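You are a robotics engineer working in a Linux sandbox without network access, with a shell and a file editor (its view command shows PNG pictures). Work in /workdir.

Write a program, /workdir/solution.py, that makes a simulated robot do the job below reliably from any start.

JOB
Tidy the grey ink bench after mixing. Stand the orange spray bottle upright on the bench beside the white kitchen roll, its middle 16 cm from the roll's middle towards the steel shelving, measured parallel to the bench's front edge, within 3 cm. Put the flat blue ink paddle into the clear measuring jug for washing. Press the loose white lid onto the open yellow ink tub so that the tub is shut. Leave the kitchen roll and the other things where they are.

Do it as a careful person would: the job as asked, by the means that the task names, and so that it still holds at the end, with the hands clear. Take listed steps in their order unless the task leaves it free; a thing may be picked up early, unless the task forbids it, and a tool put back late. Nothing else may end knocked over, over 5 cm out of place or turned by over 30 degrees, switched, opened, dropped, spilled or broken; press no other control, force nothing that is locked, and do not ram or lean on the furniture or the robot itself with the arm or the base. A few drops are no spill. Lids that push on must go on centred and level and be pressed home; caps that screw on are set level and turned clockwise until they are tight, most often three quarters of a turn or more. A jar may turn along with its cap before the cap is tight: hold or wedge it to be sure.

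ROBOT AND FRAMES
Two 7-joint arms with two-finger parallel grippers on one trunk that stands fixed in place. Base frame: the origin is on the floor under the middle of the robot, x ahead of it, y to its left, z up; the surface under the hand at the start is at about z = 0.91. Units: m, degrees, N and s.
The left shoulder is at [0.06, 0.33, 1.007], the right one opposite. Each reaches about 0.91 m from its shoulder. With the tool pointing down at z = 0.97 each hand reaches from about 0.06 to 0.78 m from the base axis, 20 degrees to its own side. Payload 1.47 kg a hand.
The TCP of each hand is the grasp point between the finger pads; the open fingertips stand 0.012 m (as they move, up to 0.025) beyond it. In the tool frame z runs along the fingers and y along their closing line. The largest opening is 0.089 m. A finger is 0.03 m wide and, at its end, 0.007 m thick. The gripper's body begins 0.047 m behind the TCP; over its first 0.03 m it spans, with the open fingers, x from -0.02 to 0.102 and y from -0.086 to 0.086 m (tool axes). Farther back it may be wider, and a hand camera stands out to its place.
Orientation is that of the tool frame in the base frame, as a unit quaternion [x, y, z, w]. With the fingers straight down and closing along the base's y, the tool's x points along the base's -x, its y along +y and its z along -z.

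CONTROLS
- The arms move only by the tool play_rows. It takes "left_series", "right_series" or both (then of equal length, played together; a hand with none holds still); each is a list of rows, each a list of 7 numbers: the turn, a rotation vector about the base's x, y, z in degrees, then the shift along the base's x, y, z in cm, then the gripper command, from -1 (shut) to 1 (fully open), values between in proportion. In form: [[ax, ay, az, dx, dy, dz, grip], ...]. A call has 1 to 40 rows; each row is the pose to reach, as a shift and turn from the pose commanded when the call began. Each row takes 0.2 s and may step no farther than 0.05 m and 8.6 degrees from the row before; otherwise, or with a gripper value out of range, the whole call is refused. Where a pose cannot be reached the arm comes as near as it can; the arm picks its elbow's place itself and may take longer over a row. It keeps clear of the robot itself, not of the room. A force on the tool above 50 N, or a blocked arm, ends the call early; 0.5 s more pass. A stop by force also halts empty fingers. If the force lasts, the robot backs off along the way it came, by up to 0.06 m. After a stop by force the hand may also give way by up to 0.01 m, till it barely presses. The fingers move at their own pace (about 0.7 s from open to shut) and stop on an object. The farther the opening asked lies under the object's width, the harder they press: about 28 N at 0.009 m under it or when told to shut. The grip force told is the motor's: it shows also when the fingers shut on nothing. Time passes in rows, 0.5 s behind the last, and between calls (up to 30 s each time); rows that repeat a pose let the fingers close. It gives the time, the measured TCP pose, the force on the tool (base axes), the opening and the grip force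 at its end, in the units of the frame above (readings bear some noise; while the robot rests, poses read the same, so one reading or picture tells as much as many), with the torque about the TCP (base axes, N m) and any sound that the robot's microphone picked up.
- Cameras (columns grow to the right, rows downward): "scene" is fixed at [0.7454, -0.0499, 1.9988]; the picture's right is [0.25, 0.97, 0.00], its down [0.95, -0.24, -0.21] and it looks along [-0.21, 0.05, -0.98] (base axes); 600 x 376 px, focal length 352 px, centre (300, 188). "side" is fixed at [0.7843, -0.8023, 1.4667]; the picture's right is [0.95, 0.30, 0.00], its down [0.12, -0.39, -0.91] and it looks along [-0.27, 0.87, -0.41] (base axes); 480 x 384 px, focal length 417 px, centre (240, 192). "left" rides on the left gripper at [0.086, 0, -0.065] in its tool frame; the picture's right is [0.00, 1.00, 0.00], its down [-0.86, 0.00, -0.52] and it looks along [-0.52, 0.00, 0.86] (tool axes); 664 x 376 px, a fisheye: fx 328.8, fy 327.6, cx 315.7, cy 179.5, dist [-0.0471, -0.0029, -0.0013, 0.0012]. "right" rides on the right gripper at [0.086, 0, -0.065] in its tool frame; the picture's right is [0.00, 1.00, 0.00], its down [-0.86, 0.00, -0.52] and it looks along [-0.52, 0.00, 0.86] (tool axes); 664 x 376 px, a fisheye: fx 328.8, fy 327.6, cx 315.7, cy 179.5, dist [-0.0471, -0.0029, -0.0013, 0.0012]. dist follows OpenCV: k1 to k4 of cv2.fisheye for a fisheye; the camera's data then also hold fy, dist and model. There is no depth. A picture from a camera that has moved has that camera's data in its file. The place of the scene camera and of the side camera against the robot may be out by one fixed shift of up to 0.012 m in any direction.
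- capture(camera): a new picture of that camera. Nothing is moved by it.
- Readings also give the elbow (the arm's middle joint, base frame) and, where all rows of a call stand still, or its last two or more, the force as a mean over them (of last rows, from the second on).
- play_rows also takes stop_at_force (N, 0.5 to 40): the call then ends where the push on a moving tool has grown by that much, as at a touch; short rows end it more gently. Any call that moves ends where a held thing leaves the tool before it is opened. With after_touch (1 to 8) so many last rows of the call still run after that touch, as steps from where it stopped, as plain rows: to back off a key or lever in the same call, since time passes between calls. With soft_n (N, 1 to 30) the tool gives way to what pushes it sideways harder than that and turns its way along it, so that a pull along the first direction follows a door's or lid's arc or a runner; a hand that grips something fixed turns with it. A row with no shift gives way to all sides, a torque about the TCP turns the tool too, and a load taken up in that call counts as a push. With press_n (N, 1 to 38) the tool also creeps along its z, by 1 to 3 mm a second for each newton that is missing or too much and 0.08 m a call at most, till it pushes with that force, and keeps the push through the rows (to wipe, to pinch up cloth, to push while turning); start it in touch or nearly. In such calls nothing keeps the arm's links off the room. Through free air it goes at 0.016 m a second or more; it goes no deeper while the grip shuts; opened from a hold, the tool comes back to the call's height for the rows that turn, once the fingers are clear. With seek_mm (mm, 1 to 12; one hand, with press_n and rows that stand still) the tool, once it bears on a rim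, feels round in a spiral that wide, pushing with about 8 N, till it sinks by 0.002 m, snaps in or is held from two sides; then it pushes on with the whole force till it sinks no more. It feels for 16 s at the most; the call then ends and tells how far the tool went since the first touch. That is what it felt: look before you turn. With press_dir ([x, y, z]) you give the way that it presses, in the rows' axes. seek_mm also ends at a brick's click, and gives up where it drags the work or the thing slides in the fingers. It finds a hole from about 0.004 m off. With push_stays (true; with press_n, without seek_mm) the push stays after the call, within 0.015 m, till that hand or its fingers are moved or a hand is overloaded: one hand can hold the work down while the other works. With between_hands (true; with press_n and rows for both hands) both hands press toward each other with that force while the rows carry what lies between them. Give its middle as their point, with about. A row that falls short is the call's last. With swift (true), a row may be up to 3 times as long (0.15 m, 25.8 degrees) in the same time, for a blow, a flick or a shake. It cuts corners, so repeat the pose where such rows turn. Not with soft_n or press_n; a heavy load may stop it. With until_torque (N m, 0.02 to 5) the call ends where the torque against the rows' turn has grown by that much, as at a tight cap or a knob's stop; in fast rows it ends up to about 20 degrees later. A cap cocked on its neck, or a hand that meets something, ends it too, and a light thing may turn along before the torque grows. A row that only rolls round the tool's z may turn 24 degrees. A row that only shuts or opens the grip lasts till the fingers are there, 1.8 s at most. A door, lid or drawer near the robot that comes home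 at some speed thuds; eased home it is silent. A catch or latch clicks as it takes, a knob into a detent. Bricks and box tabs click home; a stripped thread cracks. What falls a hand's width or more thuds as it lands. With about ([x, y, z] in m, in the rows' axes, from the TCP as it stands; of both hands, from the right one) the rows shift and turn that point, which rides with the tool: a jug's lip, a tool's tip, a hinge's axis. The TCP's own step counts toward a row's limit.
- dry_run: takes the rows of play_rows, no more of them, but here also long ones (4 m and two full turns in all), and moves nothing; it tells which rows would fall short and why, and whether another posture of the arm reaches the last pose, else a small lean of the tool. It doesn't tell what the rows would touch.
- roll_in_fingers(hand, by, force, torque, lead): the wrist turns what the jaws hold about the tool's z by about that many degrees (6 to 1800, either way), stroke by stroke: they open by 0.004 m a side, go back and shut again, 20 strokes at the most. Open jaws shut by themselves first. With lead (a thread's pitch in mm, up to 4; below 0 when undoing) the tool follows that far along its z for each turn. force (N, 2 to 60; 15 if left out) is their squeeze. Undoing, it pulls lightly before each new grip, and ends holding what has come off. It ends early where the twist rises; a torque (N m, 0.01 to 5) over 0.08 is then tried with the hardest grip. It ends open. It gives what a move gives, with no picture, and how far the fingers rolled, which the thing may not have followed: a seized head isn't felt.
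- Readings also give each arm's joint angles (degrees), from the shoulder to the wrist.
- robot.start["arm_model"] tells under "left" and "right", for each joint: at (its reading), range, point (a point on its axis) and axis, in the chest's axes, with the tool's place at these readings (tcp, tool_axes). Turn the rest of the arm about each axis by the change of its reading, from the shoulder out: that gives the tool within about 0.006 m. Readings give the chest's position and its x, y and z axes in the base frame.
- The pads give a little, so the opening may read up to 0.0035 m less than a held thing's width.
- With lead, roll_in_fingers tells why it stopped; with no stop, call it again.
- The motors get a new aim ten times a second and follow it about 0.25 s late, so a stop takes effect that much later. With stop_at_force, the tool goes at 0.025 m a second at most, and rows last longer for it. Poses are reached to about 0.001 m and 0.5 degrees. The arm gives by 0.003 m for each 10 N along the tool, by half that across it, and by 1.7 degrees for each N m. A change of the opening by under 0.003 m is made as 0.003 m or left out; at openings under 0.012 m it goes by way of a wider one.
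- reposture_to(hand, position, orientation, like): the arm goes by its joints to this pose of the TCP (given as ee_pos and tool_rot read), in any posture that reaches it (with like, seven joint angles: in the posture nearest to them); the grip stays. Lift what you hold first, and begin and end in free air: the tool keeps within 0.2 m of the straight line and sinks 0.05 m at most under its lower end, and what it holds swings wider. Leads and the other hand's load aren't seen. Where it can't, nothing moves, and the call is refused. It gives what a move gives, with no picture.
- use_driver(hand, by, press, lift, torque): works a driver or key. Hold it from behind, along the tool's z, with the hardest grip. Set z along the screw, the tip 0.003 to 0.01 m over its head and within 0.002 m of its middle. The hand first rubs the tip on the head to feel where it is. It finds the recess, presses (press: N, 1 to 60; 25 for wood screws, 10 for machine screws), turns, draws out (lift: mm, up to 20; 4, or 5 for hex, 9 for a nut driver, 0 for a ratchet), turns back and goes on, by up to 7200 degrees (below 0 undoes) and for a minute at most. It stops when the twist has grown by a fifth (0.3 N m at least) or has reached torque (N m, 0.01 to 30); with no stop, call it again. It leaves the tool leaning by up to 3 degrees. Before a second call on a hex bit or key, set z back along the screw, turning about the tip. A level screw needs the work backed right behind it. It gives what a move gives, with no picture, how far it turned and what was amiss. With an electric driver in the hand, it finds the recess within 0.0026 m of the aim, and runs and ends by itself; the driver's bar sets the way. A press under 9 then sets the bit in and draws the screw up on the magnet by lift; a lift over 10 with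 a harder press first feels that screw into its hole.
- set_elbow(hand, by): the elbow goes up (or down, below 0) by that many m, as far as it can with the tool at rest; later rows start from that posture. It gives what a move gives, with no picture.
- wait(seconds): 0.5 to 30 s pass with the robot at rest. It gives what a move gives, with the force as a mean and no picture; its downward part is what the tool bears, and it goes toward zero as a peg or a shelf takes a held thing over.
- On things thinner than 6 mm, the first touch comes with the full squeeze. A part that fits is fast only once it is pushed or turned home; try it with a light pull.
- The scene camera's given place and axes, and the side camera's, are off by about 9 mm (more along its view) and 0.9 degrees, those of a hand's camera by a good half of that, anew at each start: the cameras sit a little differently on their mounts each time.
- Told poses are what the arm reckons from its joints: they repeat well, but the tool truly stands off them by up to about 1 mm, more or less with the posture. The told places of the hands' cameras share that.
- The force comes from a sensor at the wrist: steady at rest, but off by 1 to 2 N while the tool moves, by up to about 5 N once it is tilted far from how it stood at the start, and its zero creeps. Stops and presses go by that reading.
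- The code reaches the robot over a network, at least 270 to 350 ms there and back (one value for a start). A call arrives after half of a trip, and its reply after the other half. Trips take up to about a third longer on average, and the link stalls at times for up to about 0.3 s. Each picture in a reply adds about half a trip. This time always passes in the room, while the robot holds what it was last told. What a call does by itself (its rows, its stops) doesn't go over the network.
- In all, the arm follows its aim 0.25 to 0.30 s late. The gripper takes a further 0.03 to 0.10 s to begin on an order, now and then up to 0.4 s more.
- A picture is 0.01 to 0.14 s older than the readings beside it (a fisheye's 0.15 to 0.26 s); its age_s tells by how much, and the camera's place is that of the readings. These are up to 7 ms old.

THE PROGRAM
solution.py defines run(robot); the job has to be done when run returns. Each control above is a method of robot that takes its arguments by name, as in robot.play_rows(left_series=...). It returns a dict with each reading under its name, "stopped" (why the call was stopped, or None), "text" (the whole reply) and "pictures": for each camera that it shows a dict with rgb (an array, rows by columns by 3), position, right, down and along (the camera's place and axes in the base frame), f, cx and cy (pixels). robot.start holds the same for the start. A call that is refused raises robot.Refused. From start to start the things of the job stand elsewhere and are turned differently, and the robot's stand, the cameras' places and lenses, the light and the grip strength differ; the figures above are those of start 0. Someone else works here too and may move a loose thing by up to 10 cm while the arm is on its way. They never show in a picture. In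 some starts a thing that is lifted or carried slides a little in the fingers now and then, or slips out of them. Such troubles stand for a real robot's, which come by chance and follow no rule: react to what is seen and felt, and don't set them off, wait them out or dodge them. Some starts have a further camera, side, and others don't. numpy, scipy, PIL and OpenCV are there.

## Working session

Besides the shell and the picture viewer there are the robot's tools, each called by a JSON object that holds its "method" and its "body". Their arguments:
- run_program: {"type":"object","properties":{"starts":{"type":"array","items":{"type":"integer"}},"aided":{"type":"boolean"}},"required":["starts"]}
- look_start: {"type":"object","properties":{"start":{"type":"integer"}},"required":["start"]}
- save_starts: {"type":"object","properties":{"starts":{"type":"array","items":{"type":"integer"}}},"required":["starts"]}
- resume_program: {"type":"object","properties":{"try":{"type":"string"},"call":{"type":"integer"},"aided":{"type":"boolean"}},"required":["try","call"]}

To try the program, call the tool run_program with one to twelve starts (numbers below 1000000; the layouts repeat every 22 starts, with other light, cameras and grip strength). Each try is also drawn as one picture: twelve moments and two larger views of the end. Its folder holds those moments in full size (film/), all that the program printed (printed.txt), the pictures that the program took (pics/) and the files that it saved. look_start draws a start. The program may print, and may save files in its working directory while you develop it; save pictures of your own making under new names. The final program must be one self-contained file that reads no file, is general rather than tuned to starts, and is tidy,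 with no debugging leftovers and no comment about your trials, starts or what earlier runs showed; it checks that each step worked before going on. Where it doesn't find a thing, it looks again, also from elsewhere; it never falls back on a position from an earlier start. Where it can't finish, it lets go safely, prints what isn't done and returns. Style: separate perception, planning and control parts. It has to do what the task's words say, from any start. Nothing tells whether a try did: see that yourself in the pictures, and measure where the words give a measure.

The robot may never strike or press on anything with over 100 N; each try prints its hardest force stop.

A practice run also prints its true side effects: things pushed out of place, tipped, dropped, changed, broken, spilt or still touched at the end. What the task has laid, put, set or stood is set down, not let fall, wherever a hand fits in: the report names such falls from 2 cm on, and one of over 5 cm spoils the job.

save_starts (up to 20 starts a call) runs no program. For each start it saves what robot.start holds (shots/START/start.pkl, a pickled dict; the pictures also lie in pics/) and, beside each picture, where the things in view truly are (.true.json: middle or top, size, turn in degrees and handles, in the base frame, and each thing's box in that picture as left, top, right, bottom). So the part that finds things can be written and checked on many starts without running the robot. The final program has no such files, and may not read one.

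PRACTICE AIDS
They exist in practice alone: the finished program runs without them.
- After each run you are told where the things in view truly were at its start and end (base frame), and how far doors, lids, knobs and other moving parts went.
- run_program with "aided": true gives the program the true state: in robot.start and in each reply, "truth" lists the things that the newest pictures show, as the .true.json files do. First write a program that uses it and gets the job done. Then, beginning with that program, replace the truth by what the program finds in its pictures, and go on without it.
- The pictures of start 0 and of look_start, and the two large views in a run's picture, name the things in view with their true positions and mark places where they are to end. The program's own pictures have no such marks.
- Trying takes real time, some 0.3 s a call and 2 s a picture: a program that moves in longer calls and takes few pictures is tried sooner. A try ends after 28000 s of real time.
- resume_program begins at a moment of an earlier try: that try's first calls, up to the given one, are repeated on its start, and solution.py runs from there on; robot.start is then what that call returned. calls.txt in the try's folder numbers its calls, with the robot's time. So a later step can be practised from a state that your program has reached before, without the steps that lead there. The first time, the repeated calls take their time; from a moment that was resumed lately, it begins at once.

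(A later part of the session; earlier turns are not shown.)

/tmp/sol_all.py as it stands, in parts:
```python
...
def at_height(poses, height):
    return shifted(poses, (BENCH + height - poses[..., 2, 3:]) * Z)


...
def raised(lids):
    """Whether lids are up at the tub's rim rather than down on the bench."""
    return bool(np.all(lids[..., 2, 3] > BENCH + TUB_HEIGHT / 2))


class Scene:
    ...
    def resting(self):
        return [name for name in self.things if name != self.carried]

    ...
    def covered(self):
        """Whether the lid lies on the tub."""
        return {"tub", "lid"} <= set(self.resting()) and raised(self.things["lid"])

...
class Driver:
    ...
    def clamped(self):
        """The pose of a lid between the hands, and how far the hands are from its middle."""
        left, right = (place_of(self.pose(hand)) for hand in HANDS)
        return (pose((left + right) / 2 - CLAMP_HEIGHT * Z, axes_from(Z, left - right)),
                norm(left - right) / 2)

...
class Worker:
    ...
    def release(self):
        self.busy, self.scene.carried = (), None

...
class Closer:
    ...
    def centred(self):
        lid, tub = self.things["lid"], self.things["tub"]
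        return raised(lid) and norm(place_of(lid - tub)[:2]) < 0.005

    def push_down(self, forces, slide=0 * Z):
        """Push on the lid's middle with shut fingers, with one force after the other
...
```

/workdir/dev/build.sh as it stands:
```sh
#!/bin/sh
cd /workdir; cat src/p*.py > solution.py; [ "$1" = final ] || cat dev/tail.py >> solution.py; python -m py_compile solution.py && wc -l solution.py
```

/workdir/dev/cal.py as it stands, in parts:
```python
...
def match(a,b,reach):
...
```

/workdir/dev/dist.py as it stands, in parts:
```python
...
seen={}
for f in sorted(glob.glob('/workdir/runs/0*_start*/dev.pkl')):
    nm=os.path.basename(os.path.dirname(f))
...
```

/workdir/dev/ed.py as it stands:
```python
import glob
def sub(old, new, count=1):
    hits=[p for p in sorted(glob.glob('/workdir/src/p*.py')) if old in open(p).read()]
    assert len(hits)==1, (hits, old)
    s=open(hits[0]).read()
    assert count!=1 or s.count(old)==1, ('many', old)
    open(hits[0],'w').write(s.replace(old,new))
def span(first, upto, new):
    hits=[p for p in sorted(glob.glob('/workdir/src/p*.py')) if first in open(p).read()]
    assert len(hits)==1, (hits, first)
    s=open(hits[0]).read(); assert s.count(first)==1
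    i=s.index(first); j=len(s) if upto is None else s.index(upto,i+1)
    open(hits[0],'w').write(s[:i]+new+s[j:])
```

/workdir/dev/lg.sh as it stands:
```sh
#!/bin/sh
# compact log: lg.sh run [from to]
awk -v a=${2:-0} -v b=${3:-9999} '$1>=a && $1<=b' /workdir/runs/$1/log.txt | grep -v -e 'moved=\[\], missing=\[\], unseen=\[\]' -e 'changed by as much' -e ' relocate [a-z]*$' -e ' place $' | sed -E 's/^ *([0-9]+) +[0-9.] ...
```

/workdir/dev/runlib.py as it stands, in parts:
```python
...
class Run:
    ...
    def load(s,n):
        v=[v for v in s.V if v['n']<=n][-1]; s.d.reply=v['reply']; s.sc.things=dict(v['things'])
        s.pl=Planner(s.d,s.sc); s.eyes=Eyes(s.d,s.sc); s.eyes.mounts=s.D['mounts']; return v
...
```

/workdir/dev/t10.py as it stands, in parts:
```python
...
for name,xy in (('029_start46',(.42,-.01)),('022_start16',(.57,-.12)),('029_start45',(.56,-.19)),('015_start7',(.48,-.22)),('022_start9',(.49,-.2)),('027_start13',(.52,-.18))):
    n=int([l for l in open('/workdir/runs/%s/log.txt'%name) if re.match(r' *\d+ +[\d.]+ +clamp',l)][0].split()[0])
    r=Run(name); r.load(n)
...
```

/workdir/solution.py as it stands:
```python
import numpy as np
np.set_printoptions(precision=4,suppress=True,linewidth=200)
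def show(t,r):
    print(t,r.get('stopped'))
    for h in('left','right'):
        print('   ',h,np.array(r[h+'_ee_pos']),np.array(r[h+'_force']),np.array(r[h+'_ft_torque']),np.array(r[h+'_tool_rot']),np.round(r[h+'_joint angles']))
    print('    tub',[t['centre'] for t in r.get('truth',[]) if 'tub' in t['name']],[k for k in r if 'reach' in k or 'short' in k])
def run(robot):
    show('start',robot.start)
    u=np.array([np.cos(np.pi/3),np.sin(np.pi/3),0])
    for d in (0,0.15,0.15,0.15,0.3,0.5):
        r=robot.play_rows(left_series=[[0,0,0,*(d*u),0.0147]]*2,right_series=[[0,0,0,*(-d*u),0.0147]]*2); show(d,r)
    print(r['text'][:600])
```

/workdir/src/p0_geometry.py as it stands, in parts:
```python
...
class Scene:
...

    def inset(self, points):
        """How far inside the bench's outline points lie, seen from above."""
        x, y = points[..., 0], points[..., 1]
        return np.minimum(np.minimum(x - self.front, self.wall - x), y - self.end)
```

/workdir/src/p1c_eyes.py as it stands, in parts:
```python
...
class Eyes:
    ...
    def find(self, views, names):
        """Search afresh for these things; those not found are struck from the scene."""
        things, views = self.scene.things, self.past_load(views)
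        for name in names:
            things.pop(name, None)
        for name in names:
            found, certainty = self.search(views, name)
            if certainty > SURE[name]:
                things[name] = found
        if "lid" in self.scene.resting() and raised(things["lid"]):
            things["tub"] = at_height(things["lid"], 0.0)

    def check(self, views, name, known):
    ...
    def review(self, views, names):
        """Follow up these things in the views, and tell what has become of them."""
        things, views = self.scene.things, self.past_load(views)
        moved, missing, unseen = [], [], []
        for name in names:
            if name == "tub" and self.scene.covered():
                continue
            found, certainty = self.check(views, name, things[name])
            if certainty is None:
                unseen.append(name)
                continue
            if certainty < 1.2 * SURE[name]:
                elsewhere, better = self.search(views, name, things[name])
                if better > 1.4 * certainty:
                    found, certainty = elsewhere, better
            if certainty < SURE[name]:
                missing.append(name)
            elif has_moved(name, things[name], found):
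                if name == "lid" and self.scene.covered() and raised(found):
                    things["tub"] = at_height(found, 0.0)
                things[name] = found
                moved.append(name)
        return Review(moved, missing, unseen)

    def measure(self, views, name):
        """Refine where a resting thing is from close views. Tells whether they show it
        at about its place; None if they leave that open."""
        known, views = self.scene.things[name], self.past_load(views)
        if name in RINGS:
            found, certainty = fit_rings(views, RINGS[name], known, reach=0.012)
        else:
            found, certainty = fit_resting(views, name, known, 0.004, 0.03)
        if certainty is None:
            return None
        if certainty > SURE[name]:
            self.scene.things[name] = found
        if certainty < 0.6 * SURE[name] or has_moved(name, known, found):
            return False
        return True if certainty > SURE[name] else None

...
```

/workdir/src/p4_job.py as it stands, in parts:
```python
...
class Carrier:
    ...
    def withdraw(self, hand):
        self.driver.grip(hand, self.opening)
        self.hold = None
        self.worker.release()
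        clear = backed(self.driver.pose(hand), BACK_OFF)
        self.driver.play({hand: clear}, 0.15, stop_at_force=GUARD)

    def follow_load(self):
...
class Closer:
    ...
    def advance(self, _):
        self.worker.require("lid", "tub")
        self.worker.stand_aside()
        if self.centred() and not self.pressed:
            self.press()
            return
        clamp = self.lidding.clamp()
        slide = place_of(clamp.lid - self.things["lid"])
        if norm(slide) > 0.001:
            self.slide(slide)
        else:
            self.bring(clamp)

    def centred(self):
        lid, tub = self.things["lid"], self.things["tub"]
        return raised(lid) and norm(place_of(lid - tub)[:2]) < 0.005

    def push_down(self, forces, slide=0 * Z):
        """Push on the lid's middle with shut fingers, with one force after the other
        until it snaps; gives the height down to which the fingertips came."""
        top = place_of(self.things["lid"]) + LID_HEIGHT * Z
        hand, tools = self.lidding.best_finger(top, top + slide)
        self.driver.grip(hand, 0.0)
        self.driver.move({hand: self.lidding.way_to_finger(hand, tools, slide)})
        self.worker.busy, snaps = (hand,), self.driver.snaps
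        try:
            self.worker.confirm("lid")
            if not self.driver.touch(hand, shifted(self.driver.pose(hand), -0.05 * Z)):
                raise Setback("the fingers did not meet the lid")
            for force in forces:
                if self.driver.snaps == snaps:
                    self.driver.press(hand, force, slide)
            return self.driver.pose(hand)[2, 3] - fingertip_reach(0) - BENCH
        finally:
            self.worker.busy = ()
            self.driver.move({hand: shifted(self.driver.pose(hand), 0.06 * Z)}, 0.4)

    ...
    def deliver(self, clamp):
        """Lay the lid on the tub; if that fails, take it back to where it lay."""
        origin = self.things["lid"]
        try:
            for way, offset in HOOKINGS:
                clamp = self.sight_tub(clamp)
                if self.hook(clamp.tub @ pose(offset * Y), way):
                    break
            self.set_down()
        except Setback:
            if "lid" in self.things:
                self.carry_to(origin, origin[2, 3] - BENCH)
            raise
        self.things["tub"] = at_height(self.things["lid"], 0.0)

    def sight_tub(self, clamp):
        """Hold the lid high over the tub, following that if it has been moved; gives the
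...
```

```bash
cd /workdir/dev; cat > e7.py <<'EOF'
from ed import *
sub('''    def inset(self, points):''','''    def infer_tub(self):
        """A lid that lies up at the rim hides the tub, and tells where that is."""
        if "lid" in self.resting() and raised(self.things["lid"]):
            self.things["tub"] = at_height(self.things["lid"], 0.0)

    def inset(self, points):''')
sub('''        if "lid" in self.scene.resting() and raised(things["lid"]):
            things["tub"] = at_height(things["lid"], 0.0)
''','''        self.scene.infer_tub()
''')
sub('''                if name == "lid" and self.scene.covered() and raised(found):
                    things["tub"] = at_height(found, 0.0)
                things[name] = found
                moved.append(name)
''','''                things[name] = found
                moved.append(name)
        self.scene.infer_tub()
''')
sub('''            self.scene.things[name] = found
        if certainty < 0.6''','''            self.scene.things[name] = found
            self.scene.infer_tub()
        if certainty < 0.6''')
sub('''        if self.centred() and not self.pressed:''','''        if self.worker.scene.covered() and not self.pressed:''')
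span('    def centred(self):','    def push_down(','')
sub('''            raise
        self.things["tub"] = at_height(self.things["lid"], 0.0)
''','''            raise
''')
sub('''            self.worker.release()
            lid = self.driver.clamped()[0]
''','''            self.worker.release()
            self.worker.scene.infer_tub()
            lid = self.driver.clamped()[0]
''')
EOF
python e7.py; ./build.sh; sleep 200; paste <(cut -c1-33 /tmp/plan_old.txt) <(cut -c1-33 /tmp/plan_new.txt)
```

```text
2457 solution.py
110 bottle right c27.7 w23.3 x0.0	110 bottle right c26.3 w23.7 x0.0
110 bottle left c4.9 w2.5 x0.085 	110 bottle left c5.1 w2.7 x0.085 
110 paddle left c20.7 w18.6 x-0.0	110 paddle right c20.3 w18.2 x-0.
110 paddle right c6.2 w4.3 x-0.08	110 paddle right c5.6 w4.3 x-0.10
111 bottle left c28.4 w24.3 x0.08	111 bottle left c28.7 w24.3 x0.08
111 bottle left c5.7 w4.0 x0.085 	111 bottle right c10.1 w5.8 x0.08
111 paddle left c6.1 w4.4 x-0.109	111 paddle right c7.1 w5.1 x-0.10
112 bottle left c27.7 w26.2 x0.08	112 bottle left c28.2 w26.6 x0.08
112 bottle left c9.0 w5.8 x0.085 	112 bottle right c11.0 w10.3 x0.0
112 paddle right c5.2 w3.5 x-0.09	112 paddle right c5.4 w3.1 x-0.09
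113 bottle left c23.4 w21.6 x0.08	113 bottle left c23.8 w21.7 x0.08
113 bottle left c5.9 w3.3 x0.085 	113 bottle left c7.1 w5.7 x0.085 
113 paddle right c7.0 w4.0 x-0.08	113 paddle right c6.8 w4.2 x-0.08
114 bottle left c38.3 w23.2 x0.07	114 bottle left c38.1 w22.5 x0.07
114 bottle left c5.7 w3.5 x0.085 	114 bottle left c5.8 w3.5 x0.085 
114 paddle left c9.5 w6.4 x-0.080	114 paddle right c8.3 w6.0 x-0.08
115 bottle left c27.5 w25.8 x0.08	115 bottle left c27.7 w26.0 x0.08
115 bottle left c7.9 w4.0 x0.085 	115 bottle left c8.0 w4.1 x0.085 
115 paddle right c6.4 w3.6 x-0.10	115 paddle right c6.4 w3.8 x-0.10
116 bottle left c25.8 w23.5 x0.08	116 bottle left c25.5 w23.5 x0.08
116 bottle left c7.8 w3.7 x0.085 	116 bottle left c7.8 w4.0 x0.085 
116 paddle right c5.8 w3.8 x-0.10	116 paddle right c6.0 w4.1 x-0.09
117 bottle left c26.7 w26.0 x0.08	117 bottle right c26.1 w22.8 x0.0
117 bottle left c9.2 w6.3 x0.085 	117 bottle right c8.4 w5.2 x0.085
117 paddle right c8.1 w5.4 x-0.10	117 paddle right c7.7 w5.9 x-0.10
118 bottle left c25.8 w23.5 x0.08	118 bottle left c26.0 w23.4 x0.08
118 bottle right c7.9 w5.0 x0.085	118 bottle right c7.0 w4.7 x0.085
118 paddle left c9.9 w7.3 x-0.105	118 paddle right c10.1 w6.5 x-0.1
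119 bottle left c40.1 w34.9 x0.08	119 bottle left c39.1 w34.9 x0.08
119 bottle left c13.8 w5.2 x0.085	119 bottle right c14.1 w5.7 x0.08
119 paddle left c15.4 w18.5 x-0.0	119 paddle left c12.9 w12.0 x-0.0
119 paddle right c5.8 w3.4 x-0.09	120 bottle right c38.7 w30.8 x0.0
120 bottle right c36.7 w28.6 x0.0	120 bottle left c7.8 w3.9 x0.085 
120 bottle left c7.2 w3.6 x0.085 	120 paddle right c8.4 w6.4 x-0.09
120 paddle right c7.6 w6.5 x-0.09	
```

{"method": "run_program", "body": {"starts": [43,50,51,52,53,54,55,60], "aided": true}}

```text
start 43: the program ran to its end; ended at 599 s after 227 calls; force stops 0; side effects: none; picture: runs/031_start43/film.png
truly, at the start (base frame, m): small spray bottle middle [0.767, 0.21, 0.932], turned 91.0 degrees; ink bench worktop top [0.588, 0.1, 0.91], turned -90.0 degrees; blue ink paddle middle [0.314, 0.295, 0.916], turned 89.0 degrees; measuring jug middle [0.461, -0.113, 0.982], turned -8.0 degrees; yellow ink tub middle [0.47, 0.115, 0.964], turned 102.0 degrees; yellow ink tub lid middle [0.45, 0.27, 0.915], turned 90.0 degrees
truly, at the end (base frame, m): small spray bottle middle [0.576, 0.392, 1.022], turned 163.0 degrees; ink bench worktop top [0.588, 0.1, 0.91], turned -90.0 degrees; blue ink paddle middle [0.471, -0.11, 1.021], turned -180.0 degrees; measuring jug middle [0.461, -0.113, 0.982], turned -8.0 degrees; yellow ink tub middle [0.469, 0.108, 0.964], turned 102.0 degrees; small spray bottle trigger middle [0.605, 0.384, 1.09], turned to -0.0 degrees (shut 0.0, open 20.0); mixing cup middle [0.4, -0.45, 0.955], turned 90.0 degrees; kitchen roll middle [0.57, 0.553, 1.025], turned 90.0 degrees
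truly, parts that move: kitchen scale tare button slides from 0 (shut) to 2 (open) mm: -0 at the start, -0 to -0 on the way, -0 at the end; small spray bottle trigger turns from 0 (shut) to 20 (open) degrees: -0 at the start, -0 to -0 on the way, -0 at the end; left ink bench cupboard door turns from 0 (shut) to 94 (open) degrees: 0 at the start, 0 to 0 on the way, 0 at the end
Setback: the paddle has shifted in the fingers.
The bench is tidy.

start 50: the program ran to its end; ended at 711 s after 279 calls; force stops 0; side effects: brush was pushed out of place; picture: runs/031_start50/film.png
truly, at the start (base frame, m): small spray bottle middle [0.767, 0.121, 0.932], turned 91.0 degrees; ink bench worktop top [0.588, 0.05, 0.91], turned -90.0 degrees; blue ink paddle middle [0.335, 0.191, 0.916], turned 90.0 degrees; measuring jug middle [0.569, -0.103, 0.982], turned 97.0 degrees; yellow ink tub middle [0.371, -0.089, 0.964], turned 86.0 degrees; yellow ink tub lid middle [0.45, 0.181, 0.915], turned 90.0 degrees; kitchen roll middle [0.593, 0.467, 1.025], turned 90.0 degrees
truly, at the end (base frame, m): small spray bottle middle [0.597, 0.309, 1.022], turned -164.0 degrees; ink bench worktop top [0.588, 0.05, 0.91], turned -90.0 degrees; blue ink paddle middle [0.574, -0.146, 1.019], turned 101.0 degrees; measuring jug middle [0.569, -0.103, 0.982], turned 97.0 degrees; yellow ink tub middle [0.366, -0.096, 0.964], turned 85.0 degrees; mixing cup middle [0.4, -0.5, 0.955], turned 90.0 degrees; small spray bottle trigger middle [0.627, 0.318, 1.09], turned to -0.0 degrees (shut 0.0, open 20.0); kitchen roll middle [0.593, 0.467, 1.025], turned 90.0 degrees
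truly, parts that move: kitchen scale tare button slides from 0 (shut) to 2 (open) mm: -0 at the start, -0 to -0 on the way, -0 at the end; small spray bottle trigger turns from 0 (shut) to 20 (open) degrees: -0 at the start, -0 to -0 on the way, -0 at the end; left ink bench cupboard door turns from 0 (shut) to 94 (open) degrees: 0 at the start, 0 to 0 on the way, 0 at the end
Setback: the bottle has slipped out of the fingers.
Setback: the brush is not where it was.
Setback: the bottle has slipped out of the fingers.
The bench is tidy.

start 51: the program ran to its end; ended at 505 s after 201 calls; force stops 0; side effects: none; picture: runs/031_start51/film.png
truly, at the start (base frame, m): small spray bottle middle [0.767, 0.024, 0.932], turned 91.0 degrees; ink bench worktop top [0.588, 0.0, 0.91], turned -90.0 degrees; blue ink paddle middle [0.335, 0.094, 0.916], turned 90.0 degrees; measuring jug middle [0.821, -0.273, 0.982], turned 136.0 degrees; yellow ink tub middle [0.405, -0.223, 0.964], turned 172.0 degrees; yellow ink tub lid middle [0.45, 0.084, 0.915], turned 90.0 degrees
truly, at the end (base frame, m): small spray bottle middle [0.594, 0.201, 1.022], turned 90.0 degrees; ink bench worktop top [0.588, 0.0, 0.91], turned -90.0 degrees; blue ink paddle middle [0.809, -0.269, 1.02], turned -32.0 degrees; measuring jug middle [0.821, -0.273, 0.982], turned 136.0 degrees; yellow ink tub middle [0.404, -0.23, 0.964], turned 173.0 degrees; yellow ink tub lid middle [0.404, -0.23, 1.016], turned 90.0 degrees; mixing cup middle [0.4, -0.55, 0.955], turned 90.0 degrees
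truly, parts that move: kitchen scale tare button slides from 0 (shut) to 2 (open) mm: -0 at the start, -0 to -0 on the way, -0 at the end; small spray bottle trigger turns from 0 (shut) to 20 (open) degrees: -0 at the start, -0 to -0 on the way, -0 at the end; second ink bench drawer slides from 0 (shut) to 475 (open) mm: 0 at the start, 0 to 0 on the way, 0 at the end; top ink bench drawer slides from 0 (shut) to 475 (open) mm: 0 at the start, 0 to 0 on the way, 0 at the end; left ink bench cupboard door turns from 0 (shut) to 94 (open) degrees: 0 at the start, 0 to 0 on the way, 0 at the end
The bench is tidy.

start 52: the program ran to its end; ended at 761 s after 278 calls; force stops 0; side effects: none; picture: runs/031_start52/film.png
truly, at the start (base frame, m): small spray bottle middle [0.767, 0.135, 0.932], turned 91.0 degrees; ink bench worktop top [0.588, 0.05, 0.91], turned -90.0 degrees; blue ink paddle middle [0.334, 0.265, 0.916], turned 83.0 degrees; measuring jug middle [0.818, -0.021, 0.982], turned -34.0 degrees; yellow ink tub middle [0.356, -0.02, 0.964], turned 56.0 degrees; yellow ink tub lid middle [0.45, 0.195, 0.915], turned 90.0 degrees; scrubbing brush middle [0.609, 0.112, 0.952], turned 89.0 degrees; kitchen roll middle [0.6, 0.44, 1.025], turned 90.0 degrees
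truly, at the end (base frame, m): small spray bottle middle [0.605, 0.274, 1.022], turned 107.0 degrees; ink bench worktop top [0.588, 0.05, 0.91], turned -90.0 degrees; blue ink paddle middle [0.779, 0.002, 1.019], turned -18.0 degrees; measuring jug middle [0.818, -0.021, 0.982], turned -34.0 degrees; yellow ink tub middle [0.356, -0.025, 0.964], turned 57.0 degrees; mixing cup middle [0.4, -0.5, 0.955], turned 90.0 degrees
truly, parts that move: kitchen scale tare button slides from 0 (shut) to 2 (open) mm: -0 at the start, -0 to -0 on the way, -0 at the end; small spray bottle trigger turns from 0 (shut) to 20 (open) degrees: -0 at the start, -0 to -0 on the way, -0 at the end; second ink bench drawer slides from 0 (shut) to 475 (open) mm: 0 at the start, 0 to 0 on the way, 0 at the end
Setback: the paddle is no longer before the fingers.
Setback: the paddle is not where it was.
The bench is tidy.

start 53: the program ran to its end; ended at 669 s after 256 calls; force stops 0; side effects: none; picture: runs/031_start53/film.png
truly, at the start (base frame, m): small spray bottle middle [0.867, 0.077, 0.932], turned 91.0 degrees; ink bench worktop top [0.688, 0.05, 0.91], turned -90.0 degrees; blue ink paddle middle [0.52, 0.365, 0.916], turned -81.0 degrees; measuring jug middle [0.709, -0.194, 0.982], turned -42.0 degrees; yellow ink tub middle [0.482, -0.14, 0.964], turned -15.0 degrees; yellow ink tub lid middle [0.55, 0.137, 0.915], turned 90.0 degrees
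truly, at the end (base frame, m): small spray bottle middle [0.676, 0.246, 1.022], turned 91.0 degrees; ink bench worktop top [0.688, 0.05, 0.91], turned -90.0 degrees; blue ink paddle middle [0.675, -0.162, 1.019], turned -56.0 degrees; measuring jug middle [0.709, -0.194, 0.982], turned -42.0 degrees; yellow ink tub middle [0.479, -0.147, 0.964], turned -16.0 degrees
truly, parts that move: small spray bottle trigger turns from 0 (shut) to 20 (open) degrees: -0 at the start, -0 to -0 on the way, -0 at the end; top ink bench drawer slides from 0 (shut) to 475 (open) mm: 0 at the start, 0 to 0 on the way, 0 at the end; kitchen scale tare button slides from 0 (shut) to 2 (open) mm: -0 at the start, -0 to -0 on the way, -0 at the end; second ink bench drawer slides from 0 (shut) to 475 (open) mm: 0 at the start, 0 to 0 on the way, 0 at the end; left ink bench cupboard door turns from 0 (shut) to 94 (open) degrees: 0 at the start, 0 to 0 on the way, 0 at the end
Setback: the bottle has slipped out of the fingers.
Setback: the paddle is no longer before the fingers.
The bench is tidy.

start 54: the program ran to its end; ended at 572 s after 222 calls; force stops 0; side effects: none; picture: runs/031_start54/film.png
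truly, at the start (base frame, m): small spray bottle middle [0.816, -0.053, 0.932], turned 81.0 degrees; ink bench worktop top [0.638, 0.05, 0.91], turned -90.0 degrees; blue ink paddle middle [0.373, 0.245, 0.916], turned -77.0 degrees; measuring jug middle [0.82, -0.182, 0.982], turned 60.0 degrees; yellow ink tub middle [0.47, -0.11, 0.964], turned 90.0 degrees; kitchen roll middle [0.63, 0.295, 1.025], turned 90.0 degrees; yellow ink tub lid middle [0.5, 0.02, 0.915], turned 90.0 degrees; sponge middle [0.55, -0.37, 0.926]
truly, at the end (base frame, m): small spray bottle middle [0.635, 0.131, 1.022], turned 119.0 degrees; ink bench worktop top [0.638, 0.05, 0.91], turned -90.0 degrees; blue ink paddle middle [0.83, -0.176, 1.021], turned -133.0 degrees; measuring jug middle [0.82, -0.182, 0.982], turned 60.0 degrees; yellow ink tub middle [0.472, -0.114, 0.964], turned 91.0 degrees; mixing cup middle [0.45, -0.5, 0.955], turned 90.0 degrees
truly, parts that move: kitchen scale tare button slides from 0 (shut) to 2 (open) mm: -0 at the start, -0 to -0 on the way, -0 at the end; small spray bottle trigger turns from 0 (shut) to 20 (open) degrees: -0 at the start, -0 to -0 on the way, -0 at the end; top ink bench drawer slides from 0 (shut) to 475 (open) mm: 0 at the start, 0 to 0 on the way, 0 at the end; second ink bench drawer slides from 0 (shut) to 475 (open) mm: 0 at the start, 0 to 0 on the way, 0 at the end; left ink bench cupboard door turns from 0 (shut) to 94 (open) degrees: 0 at the start, 0 to 0 on the way, 0 at the end
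The bench is tidy.

start 55: the program ran to its end; ended at 519 s after 202 calls; force stops 0; side effects: none; picture: runs/031_start55/film.png
truly, at the start (base frame, m): small spray bottle middle [0.817, 0.072, 0.932], turned 91.0 degrees; ink bench worktop top [0.638, 0.0, 0.91], turned -90.0 degrees; blue ink paddle middle [0.363, 0.202, 0.916], turned 83.0 degrees; measuring jug middle [0.839, -0.224, 0.982], turned -122.0 degrees; yellow ink tub middle [0.438, -0.07, 0.964], turned 27.0 degrees; yellow ink tub lid middle [0.5, 0.132, 0.915], turned 90.0 degrees
truly, at the end (base frame, m): small spray bottle middle [0.665, 0.323, 1.022], turned 167.0 degrees; ink bench worktop top [0.638, 0.0, 0.91], turned -90.0 degrees; blue ink paddle middle [0.824, -0.199, 1.02], turned -30.0 degrees; measuring jug middle [0.839, -0.224, 0.982], turned -122.0 degrees; yellow ink tub middle [0.436, -0.076, 0.964], turned 28.0 degrees; mixing cup middle [0.45, -0.55, 0.955], turned 90.0 degrees
truly, parts that move: kitchen scale tare button slides from 0 (shut) to 2 (open) mm: -0 at the start, -0 to -0 on the way, -0 at the end; small spray bottle trigger turns from 0 (shut) to 20 (open) degrees: -0 at the start, -0 to -0 on the way, -0 at the end; top ink bench drawer slides from 0 (shut) to 475 (open) mm: 0 at the start, 0 to 0 on the way, 0 at the end; second ink bench drawer slides from 0 (shut) to 475 (open) mm: 0 at the start, 0 to 0 on the way, 0 at the end; third ink bench drawer slides from 0 (shut) to 475 (open) mm: 0 at the start, 0 to 0 on the way, 0 at the end; left ink bench cupboard door turns from 0 (shut) to 94 (open) degrees: 0 at the start, 0 to 0 on the way, 0 at the end
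The bench is tidy.

start 60: the program ran to its end; ended at 508 s after 202 calls; force stops 0; side effects: none; picture: runs/031_start60/film.png
truly, at the start (base frame, m): small spray bottle middle [0.867, 0.11, 0.932], turned 91.0 degrees; ink bench worktop top [0.688, 0.1, 0.91], turned -90.0 degrees; blue ink paddle middle [0.514, 0.382, 0.916], turned 63.0 degrees; measuring jug middle [0.849, -0.153, 0.982], turned 70.0 degrees; yellow ink tub middle [0.525, -0.152, 0.964], turned 33.0 degrees
truly, at the end (base frame, m): small spray bottle middle [0.697, 0.367, 1.022], turned 165.0 degrees; ink bench worktop top [0.688, 0.1, 0.91], turned -90.0 degrees; blue ink paddle middle [0.821, -0.152, 1.02], turned -32.0 degrees; measuring jug middle [0.849, -0.153, 0.982], turned 70.0 degrees; yellow ink tub middle [0.525, -0.157, 0.964], turned 34.0 degrees
truly, parts that move: small spray bottle trigger turns from 0 (shut) to 20 (open) degrees: -0 at the start, -0 to -0 on the way, -0 at the end; kitchen scale tare button slides from 0 (shut) to 2 (open) mm: -0 at the start, -0 to -0 on the way, -0 at the end; top ink bench drawer slides from 0 (shut) to 475 (open) mm: 0 at the start, 0 to 0 on the way, 0 at the end; second ink bench drawer slides from 0 (shut) to 475 (open) mm: 0 at the start, 0 to 0 on the way, 0 at the end
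The bench is tidy.
```

```bash
cd /workdir; W=170 dev/lg.sh 031_start50 0 130 | grep -v -e ' carry ' -e 'True' | head -40; echo; W=170 dev/lg.sh 031_start52 100 200 | grep -v -e ' carry ' -e ' grip ' | head -40;  echo; W=170 dev/lg.sh 031_start53 100 200 | grep -v -e ' carry ' | grep -B6 -A8 SETBACK | tail -18
```

```text
0 tour 
20 find bottle err[0.8,1.8,0.2] paddle err[-0.6,-1.2,-0.5] brush err[-2.8,1.1,0.0] tub err[0.2,-0.5,-0.5] roll err[-1.1,-1.0,0.0] lid err[-1.1,-1.3,-0.2] jug err[0.2,0.9,
20 pick bottle
20  plan left c25.2 (.085 .000 .003) tilt20.0 cam+1 
30  grip left .0792 
34  seen bottle (.084 -.002 .003) tilt20.3 cam+1 was (.084 -.001 .003) tilt19.9 cam+1 cert 0.98 err[-0.8,0.6,-0.5] w.0792 tt 95 
35     ! play_rows {'stopped': 'stopped in row 5 (left hand): the held thing left the tool
35     joints off by 78 left [21,32,-6,65,-9,71,10] [23,-38,-42,143,-11,62,-68]
35  place SETBACK a move was cut short: stopped in row 5 (left hand): the held thing left the tool
41 find bottle err[0.1,1.8,-0.8] 
48 pick bottle
48  plan left c25.2 (.085 .000 .000) tilt15.0 cam+1 
54  review Review(moved=[brush],missing=[],unseen=[]) {pad: 0.99,bru: 0.32,tub: 0.81,rol: 0.84,lid: 0.87,jug: 0.37,bot: 0.96} 
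62  pick SETBACK the brush is not where it was
70 pick bottle
70  plan left c21.5 (.085 .000 .003) tilt10.0 cam-1 
80  grip left .0788 
84  seen bottle (.086 .001 .004) tilt9.8 cam-1 was (.086 .001 .003) tilt10.1 cam-1 cert 0.74 err[0.7,2.2,0.3] w.0788 tt 95 
85     ! play_rows {'stopped': 'stopped in row 9 (left hand): the held thing left the tool
85     joints off by 151 left [17,31,-1,73,-5,70,-135] [24,42,-26,58,19,88,16]
85  place SETBACK a move was cut short: stopped in row 9 (left hand): the held thing left the tool
91 find bottle err[0.5,2.2,0.2] 
98 pick bottle
98  plan left c20.4 (.085 .000 .003) tilt10.0 cam-1 
109  grip left .0788 
113  seen bottle (.086 .000 .005) tilt10.1 cam-1 was (.086 .000 .003) tilt10.0 cam-1 cert 0.85 err[0.6,2.9,1.1] w.0788 tt 95 
118  seen bottle (.087 .001 .003) tilt11.1 cam-1 was (.086 .000 .005) tilt10.1 cam-1 cert 0.8 err[-2.8,1.3,-0.4] w.0788 tt 94 
118  lower (.672 .056 .942) yaw95 el-5
124   seen bottle (.086 .001 .004) tilt11.1 cam-1 was (.087 .001 .003) tilt11.1 cam-1 cert 0.77 err[-3.7,1.4,-0.1] w.0788 tt 94 

102  m paddle True 1.0 (.335 .265 .915) yaw84 el0 err[0.5,-0.4,-0.5] 
104  m paddle False 0.89 (.322 .219 .915) yaw83 el0 err[1.6,3.1,-0.5] 
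105  pick SETBACK the paddle is no longer before the fingers
112  m paddle True 0.95 (.320 .213 .915) yaw83 el0 err[0.1,-3.2,-0.5] 
113 pick paddle
113  plan left c21.9 (-.022 -.000 .023) tilt5.0 cam-1 
119  m paddle True 0.96 (.319 .214 .915) yaw83 el0 err[-1.2,-1.5,-0.5] 
121  m paddle True 1.0 (.318 .212 .915) yaw83 el0 err[-1.9,-4.4,-0.5] 
123  m paddle True 1.0 (.318 .212 .915) yaw83 el0 err[-2.1,-4.2,-0.5] 
128  seen paddle (-.027 -.001 .024) tilt5.8 cam-1 was (-.023 .000 .023) tilt4.8 cam-1 cert 0.88 err[-0.1,-1.1,-2.0] w.0221 tt 0 
133  seen paddle (-.027 -.001 .025) tilt5.5 cam-1 was (-.027 -.001 .024) tilt5.8 cam-1 cert 0.93 err[-0.0,-1.2,-2.9] w.0221 tt 1 
133  lower (.407 .448 .915) yaw74 el0
136   touch True dz -1.1 F[ 0.3 -0.4  1.2] [16,-25,-26,144,-19,59,-104] 
145  m paddle True 0.98 (.407 .447 .915) yaw74 el0 err[0.3,-2.3,-0.5] 
146 pick paddle
146  plan right c8.0 (-.114 .000 .025) tilt40.0 cam+1 
151  m paddle True 0.99 (.408 .447 .915) yaw75 el0 err[0.8,-1.5,-0.5] 
153  m paddle True 1.0 (.409 .447 .915) yaw75 el0 err[1.6,-2.0,-0.5] 
155  m paddle True 1.0 (.409 .447 .915) yaw75 el0 err[1.5,-1.8,-0.5] 
160  seen paddle (-.116 .002 .024) tilt41.4 cam+1 was (-.115 -.000 .025) tilt39.9 cam+1 cert 0.97 err[0.9,-1.0,-2.0] w.0221 tt 0 
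166  seen paddle (-.117 .002 .025) tilt41.1 cam+1 was (-.116 .002 .024) tilt41.4 cam+1 cert 0.97 err[1.5,-0.2,1.2] w.0221 tt 116 
166  lower (.777 -.006 1.028) yaw-15 el-63
169   touch False dz -2.5 F[-0.4 -0.2  2.4] [70,30,-42,88,-72,37,-75] 
174  review Review(moved=[paddle],missing=[],unseen=[]) {pad: 0.9} 
178  review Review(moved=[paddle],missing=[],unseen=[]) {pad: 0.76} 
178  m paddle True 0.77 (.780 .000 1.017) yaw-18 el-57 err[0.5,-1.9,-2.0] 
183 review Review(moved=[paddle],missing=[],unseen=[]) {bot: 0.82,pad: 0.89,bru: 0.75,tub: 0.83,rol: 0.87,lid: 0.87,jug: 0.23} 
189  review Review(moved=[paddle],missing=[],unseen=[]) {pad: 0.83} 
189  m paddle True 0.84 (.779 -.000 1.018) yaw-18 el-57 err[0.1,-2.1,-0.9] 
190 clamp (.450 .193 .910) yaw105 el0 (.356 -.022 .910) yaw105 el0 
190 bring 
198  review Review(moved=[paddle],missing=[],unseen=[]) {bot: 0.83,pad: 0.88,bru: 0.76,tub: 0.77,rol: 0.82,lid: 0.89,jug: 0.25} 
200   m paddle True 0.89 (.773 -.002 1.015) yaw-23 el-60 err[-6.0,-3.6,-3.9] 

125  m bottle True 0.81 (.676 .255 .910) yaw-179 el90 err[-0.4,1.9,0.5] 
130 pick paddle
130  plan left c14.7 (-.091 .000 .025) tilt20.0 cam-1 
136  review Review(moved=[],missing=[],unseen=[roll]) {pad: 0.97,bru: 0.78,tub: 0.86,rol: None,lid: 0.91,jug: 0.41,bot: 0.89} 
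136  m paddle True 0.95 (.520 .365 .915) yaw-81 el0 err[-0.4,0.1,-0.5] 
138  m paddle False 0.21 (.520 .365 .915) yaw-81 el0 err[90.6,22.1,-0.5] 
139  pick SETBACK the paddle is no longer before the fingers
142  review Review(moved=[paddle],missing=[],unseen=[]) {pad: 0.31} 
146  m paddle True 0.99 (.428 .344 .915) yaw-84 el0 err[-0.6,0.7,-0.5] 
147 pick paddle
147  plan left c13.4 (-.102 -.000 .024) tilt10.0 cam+1 
152  m paddle True 0.99 (.429 .343 .915) yaw-84 el0 err[-0.5,-0.3,-0.5] 
154  m paddle True 1.0 (.428 .343 .915) yaw-84 el0 err[-1.1,-0.5,-0.5] 
156  m paddle True 1.0 (.428 .343 .915) yaw-84 el0 err[-1.1,-0.1,-0.5] 
157  grip left .0220 
```

View /workdir/runs/031_start50/film.png

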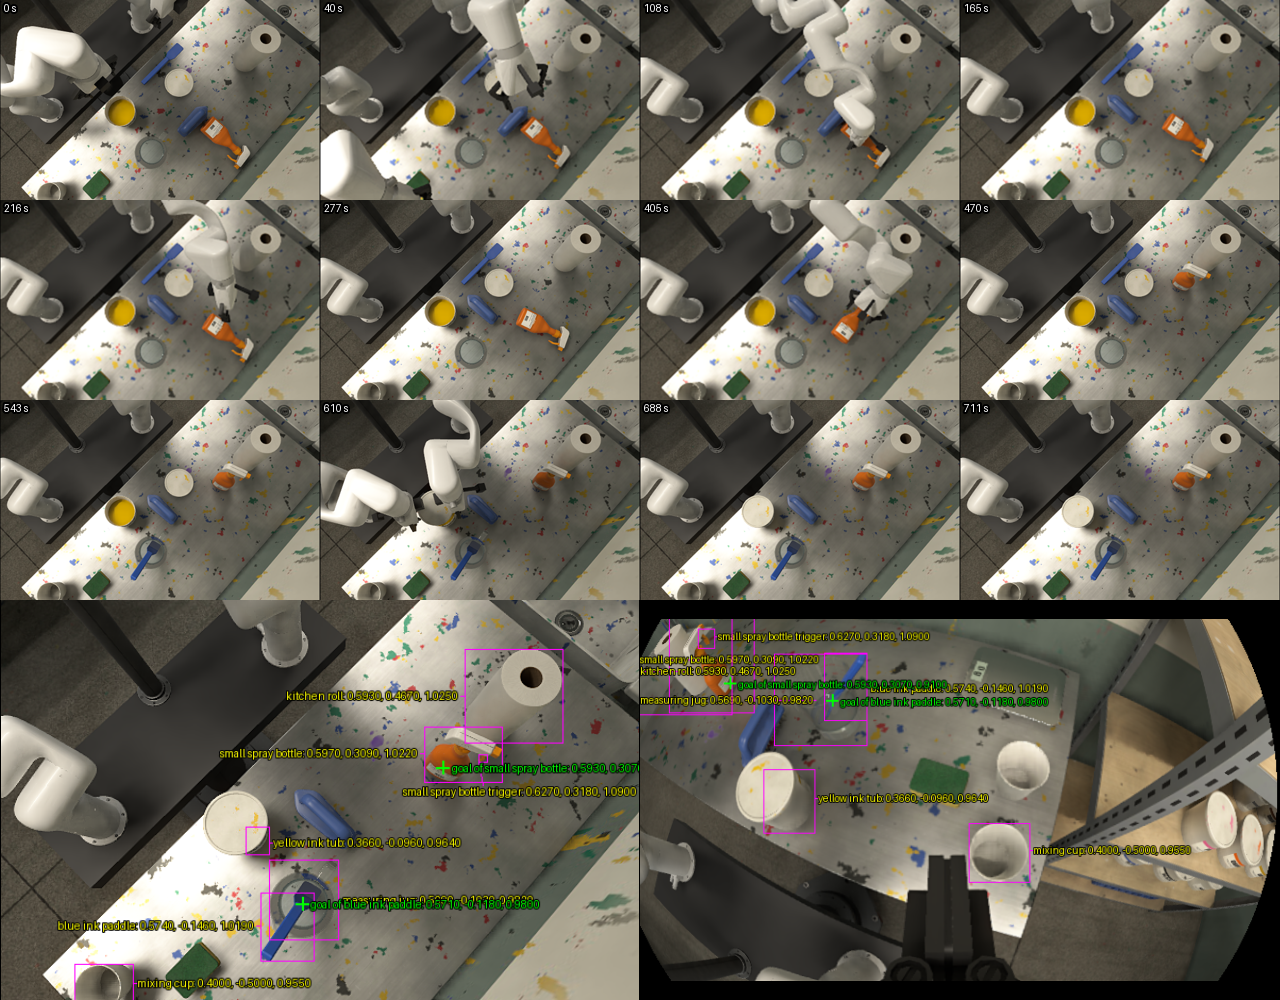

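```bash
cd /workdir/dev; cat > slips.py <<'EOF'
from far2 import *
from plan import pdesc
import re
for f in sorted(glob.glob('/workdir/runs/0*_start*/dev.pkl')):
    d=os.path.dirname(f); L=open(d+'/log.txt').read().split('\n')
    try: D=pickle.load(open(f,'rb'))
    except Exception: continue
    what=None
    for i,l in enumerate(L):
        m=re.match(r' *(\d+) +[\d.]+ +pick (\w+)$',l)
        if m: what=m[2]
        m=re.match(r' *(\d+) +([\d.]+) +grip -> (\w+) 0.0[27]',l)
        if m: tg=float(m[2]); ng=int(m[1])
        if 'bring' in l: what=None
        m=re.match(r' *(\d+) +([\d.]+) +! play_rows.*row (\d+) \((\w+) hand\): the held thing',l)
        if m and what:
            n=int(m[1]); V=D['views']; b=[v for v in V if v['n']<ng][-1]; a=[v for v in V if v['n']>n+3][:4][-1]
            pre=[v for v in V if v['n']<n][-1]
            def t(v,k): return v['truth'][k] if k in v['truth'] else None
            o='%s %s call %d (+%d) row %s dt %.1f'%(os.path.basename(d),what,n,n-ng,m[3],float(m[2])-tg)
            for k in (what,'brush'):
                if t(b,k) and t(a,k): o+=' | %s from %s by %s yaw %d->%d tilt %d'%(k,t(b,k)[0][:2].round(2),np.round((t(a,k)[0]-t(b,k)[0])*100,0),t(b,k)[1],t(a,k)[1],t(a,k)[2])
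            print(o.replace('. ',' ').replace('  ',' '))
EOF
python slips.py
```

```text
Traceback (most recent call last):
  File "/workdir/dev/slips.py", line 17, in <module>
    n=int(m[1]); V=D['views']; b=[v for v in V if v['n']<ng][-1]; a=[v for v in V if v['n']>n+3][:4][-1]
                                                         ^^
NameError: name 'ng' is not defined. Did you mean: 'np'?
```

```bash
cd /workdir/dev; sed -i 's/    what=None$/    what=None; ng=None/; s/if m and what:/if m and what and ng:/' slips.py; sed -i "s/if 'bring' in l: what=None; ng=None/if 'bring' in l: what=None/" slips.py; python slips.py
```

```text
012_start1 bottle call 39 (+2) row 6 dt 0.0 | bottle from [0.87 0.13] by [-0 -0 0.] yaw 91->93 tilt 95 | brush from [0.71 0.11] by [0 0 0.] yaw 89->89 tilt 0
012_start1 bottle call 75 (+2) row 8 dt 0.0 | bottle from [0.86 0.13] by [-1 -1 0.] yaw 93->95 tilt 95 | brush from [0.71 0.11] by [0 0 0.] yaw 89->89 tilt 0
012_start1 bottle call 118 (+2) row 7 dt 0.0 | bottle from [0.86 0.12] by [ 1 -2 0.] yaw 95->103 tilt 95 | brush from [0.71 0.11] by [-1 0 0.] yaw 89->93 tilt 0
014_start0 paddle call 128 (+5) row 1 dt 2.3 | paddle from [0.36 0.08] by [ 0 -1 0.] yaw 90->91 tilt 0 | brush from [ 0.64 -0.01] by [0 0 0.] yaw 89->89 tilt 0
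014_start0 paddle call 197 (+1) row 7 dt 0.0 | paddle from [0.45 0.35] by [-0 -0 0.] yaw 88->88 tilt 0 | brush from [ 0.64 -0.01] by [0 0 0.] yaw 89->89 tilt 0
014_start1 bottle call 70 (+5) row 5 dt 2.5 | bottle from [ 0.61 -0.02] by [2 1 0.] yaw 56->56 tilt 95 | brush from [0.71 0.11] by [0 0 0.] yaw 89->89 tilt 0
014_start1 bottle call 102 (+1) row 7 dt 0.0 | bottle from [ 0.63 -0 ] by [ 1 1 -0.] yaw 56->55 tilt 95 | brush from [0.71 0.11] by [0 0 0.] yaw 89->89 tilt 0
014_start1 bottle call 103 (+2) row 1 dt 3.1 | bottle from [ 0.63 -0 ] by [ 1 1 -0.] yaw 56->55 tilt 95 | brush from [0.71 0.11] by [0 0 0.] yaw 89->89 tilt 0
015_start5 bottle call 71 (+5) row 4 dt 2.4 | bottle from [0.68 0.32] by [0 1 0.] yaw -69->-51 tilt 95 | brush from [0.61 0.14] by [0 0 0.] yaw 89->89 tilt 0
015_start9 bottle call 38 (+1) row 6 dt 0.0 | bottle from [0.87 0.08] by [-0 0 0.] yaw 91->89 tilt 95 | brush from [0.71 0.05] by [0 0 0.] yaw 89->89 tilt 0
015_start9 bottle call 74 (+5) row 6 dt 2.5 | bottle from [0.86 0.08] by [-2 1 0.] yaw 89->70 tilt 95 | brush from [0.71 0.05] by [-7 -2 0.] yaw 89->131 tilt 0
015_start9 paddle call 143 (+1) row 8 dt 0.0 | paddle from [0.52 0.36] by [-1 -0 0.] yaw -81->-71 tilt 0 | brush from [0.64 0.04] by [0 0 0.] yaw 131->131 tilt 0
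015_start9 paddle call 168 (+1) row 6 dt 0.0 | paddle from [0.51 0.36] by [0 0 0.] yaw -71->-71 tilt 0 | brush from [0.64 0.04] by [0 0 0.] yaw 131->131 tilt 0
022_start16 bottle call 205 (+140) row 4 dt 291.6 | bottle from [0.68 0.34] by [-2 -1 0.] yaw 108->111 tilt 95 | brush from [0.71 0.09] by [0 0 0.] yaw 89->89 tilt 0
022_start9 paddle call 107 (+5) row 9 dt 2.2 | paddle from [0.52 0.36] by [-5 2 0.] yaw -81->-94 tilt 0 | brush from [0.71 0.05] by [0 0 0.] yaw 89->89 tilt 0
022_start9 paddle call 170 (+5) row 6 dt 2.1 | paddle from [0.52 0.38] by [-3 -3 0.] yaw 72->75 tilt 0 | brush from [0.71 0.05] by [0 0 0.] yaw 89->89 tilt 0
028_start18 bottle call 35 (+5) row 5 dt 2.1 | bottle from [0.87 0.11] by [ 0 -0 0.] yaw 91->101 tilt 95 | brush from [0.71 0.08] by [-0 -0 0.] yaw 89->92 tilt 0
029_start21 bottle call 66 (+1) row 6 dt 0.0 | bottle from [0.39 0.48] by [-2 1 -0.] yaw 28->21 tilt 95 | brush from [0.61 0.19] by [0 0 0.] yaw 89->89 tilt 0
029_start21 bottle call 95 (+5) row 9 dt 2.1 | bottle from [0.38 0.49] by [ 2 11 0.] yaw 21->46 tilt 95 | brush from [0.61 0.19] by [0 0 0.] yaw 89->89 tilt 0
029_start44 paddle call 106 (+1) row 6 dt 0.0 | paddle from [0.36 0.08] by [-0 0 0.] yaw 90->89 tilt 0 | brush from [ 0.64 -0.01] by [0 0 0.] yaw 89->89 tilt 0
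029_start44 paddle call 135 (+5) row 10 dt 2.0 | paddle from [0.36 0.08] by [2 6 0.] yaw 89->75 tilt 0 | brush from [ 0.64 -0.01] by [0 0 0.] yaw 89->89 tilt 0
029_start47 bottle call 31 (+1) row 6 dt 0.0 | bottle from [0.82 0.13] by [-1 0 0.] yaw 91->91 tilt 95 | brush from [0.66 0.1 ] by [0 0 0.] yaw 89->89 tilt 0
031_start50 bottle call 35 (+5) row 5 dt 2.1 | bottle from [0.77 0.12] by [-0 2 0.] yaw 91->99 tilt 95 | brush from [0.61 0.1 ] by [-13 -6  0.] yaw 89->-180 tilt 0
031_start50 bottle call 85 (+5) row 9 dt 2.2 | bottle from [0.76 0.14] by [-4 1 -0.] yaw 99->108 tilt 95 | brush from [0.48 0.04] by [0 0 0.] yaw -180->-180 tilt 0
031_start53 bottle call 35 (+5) row 20 dt 2.8 | bottle from [0.87 0.08] by [-11 15  0.] yaw 91->68 tilt 95 | brush from [0.71 0.05] by [0 0 0.] yaw 89->89 tilt 0
```

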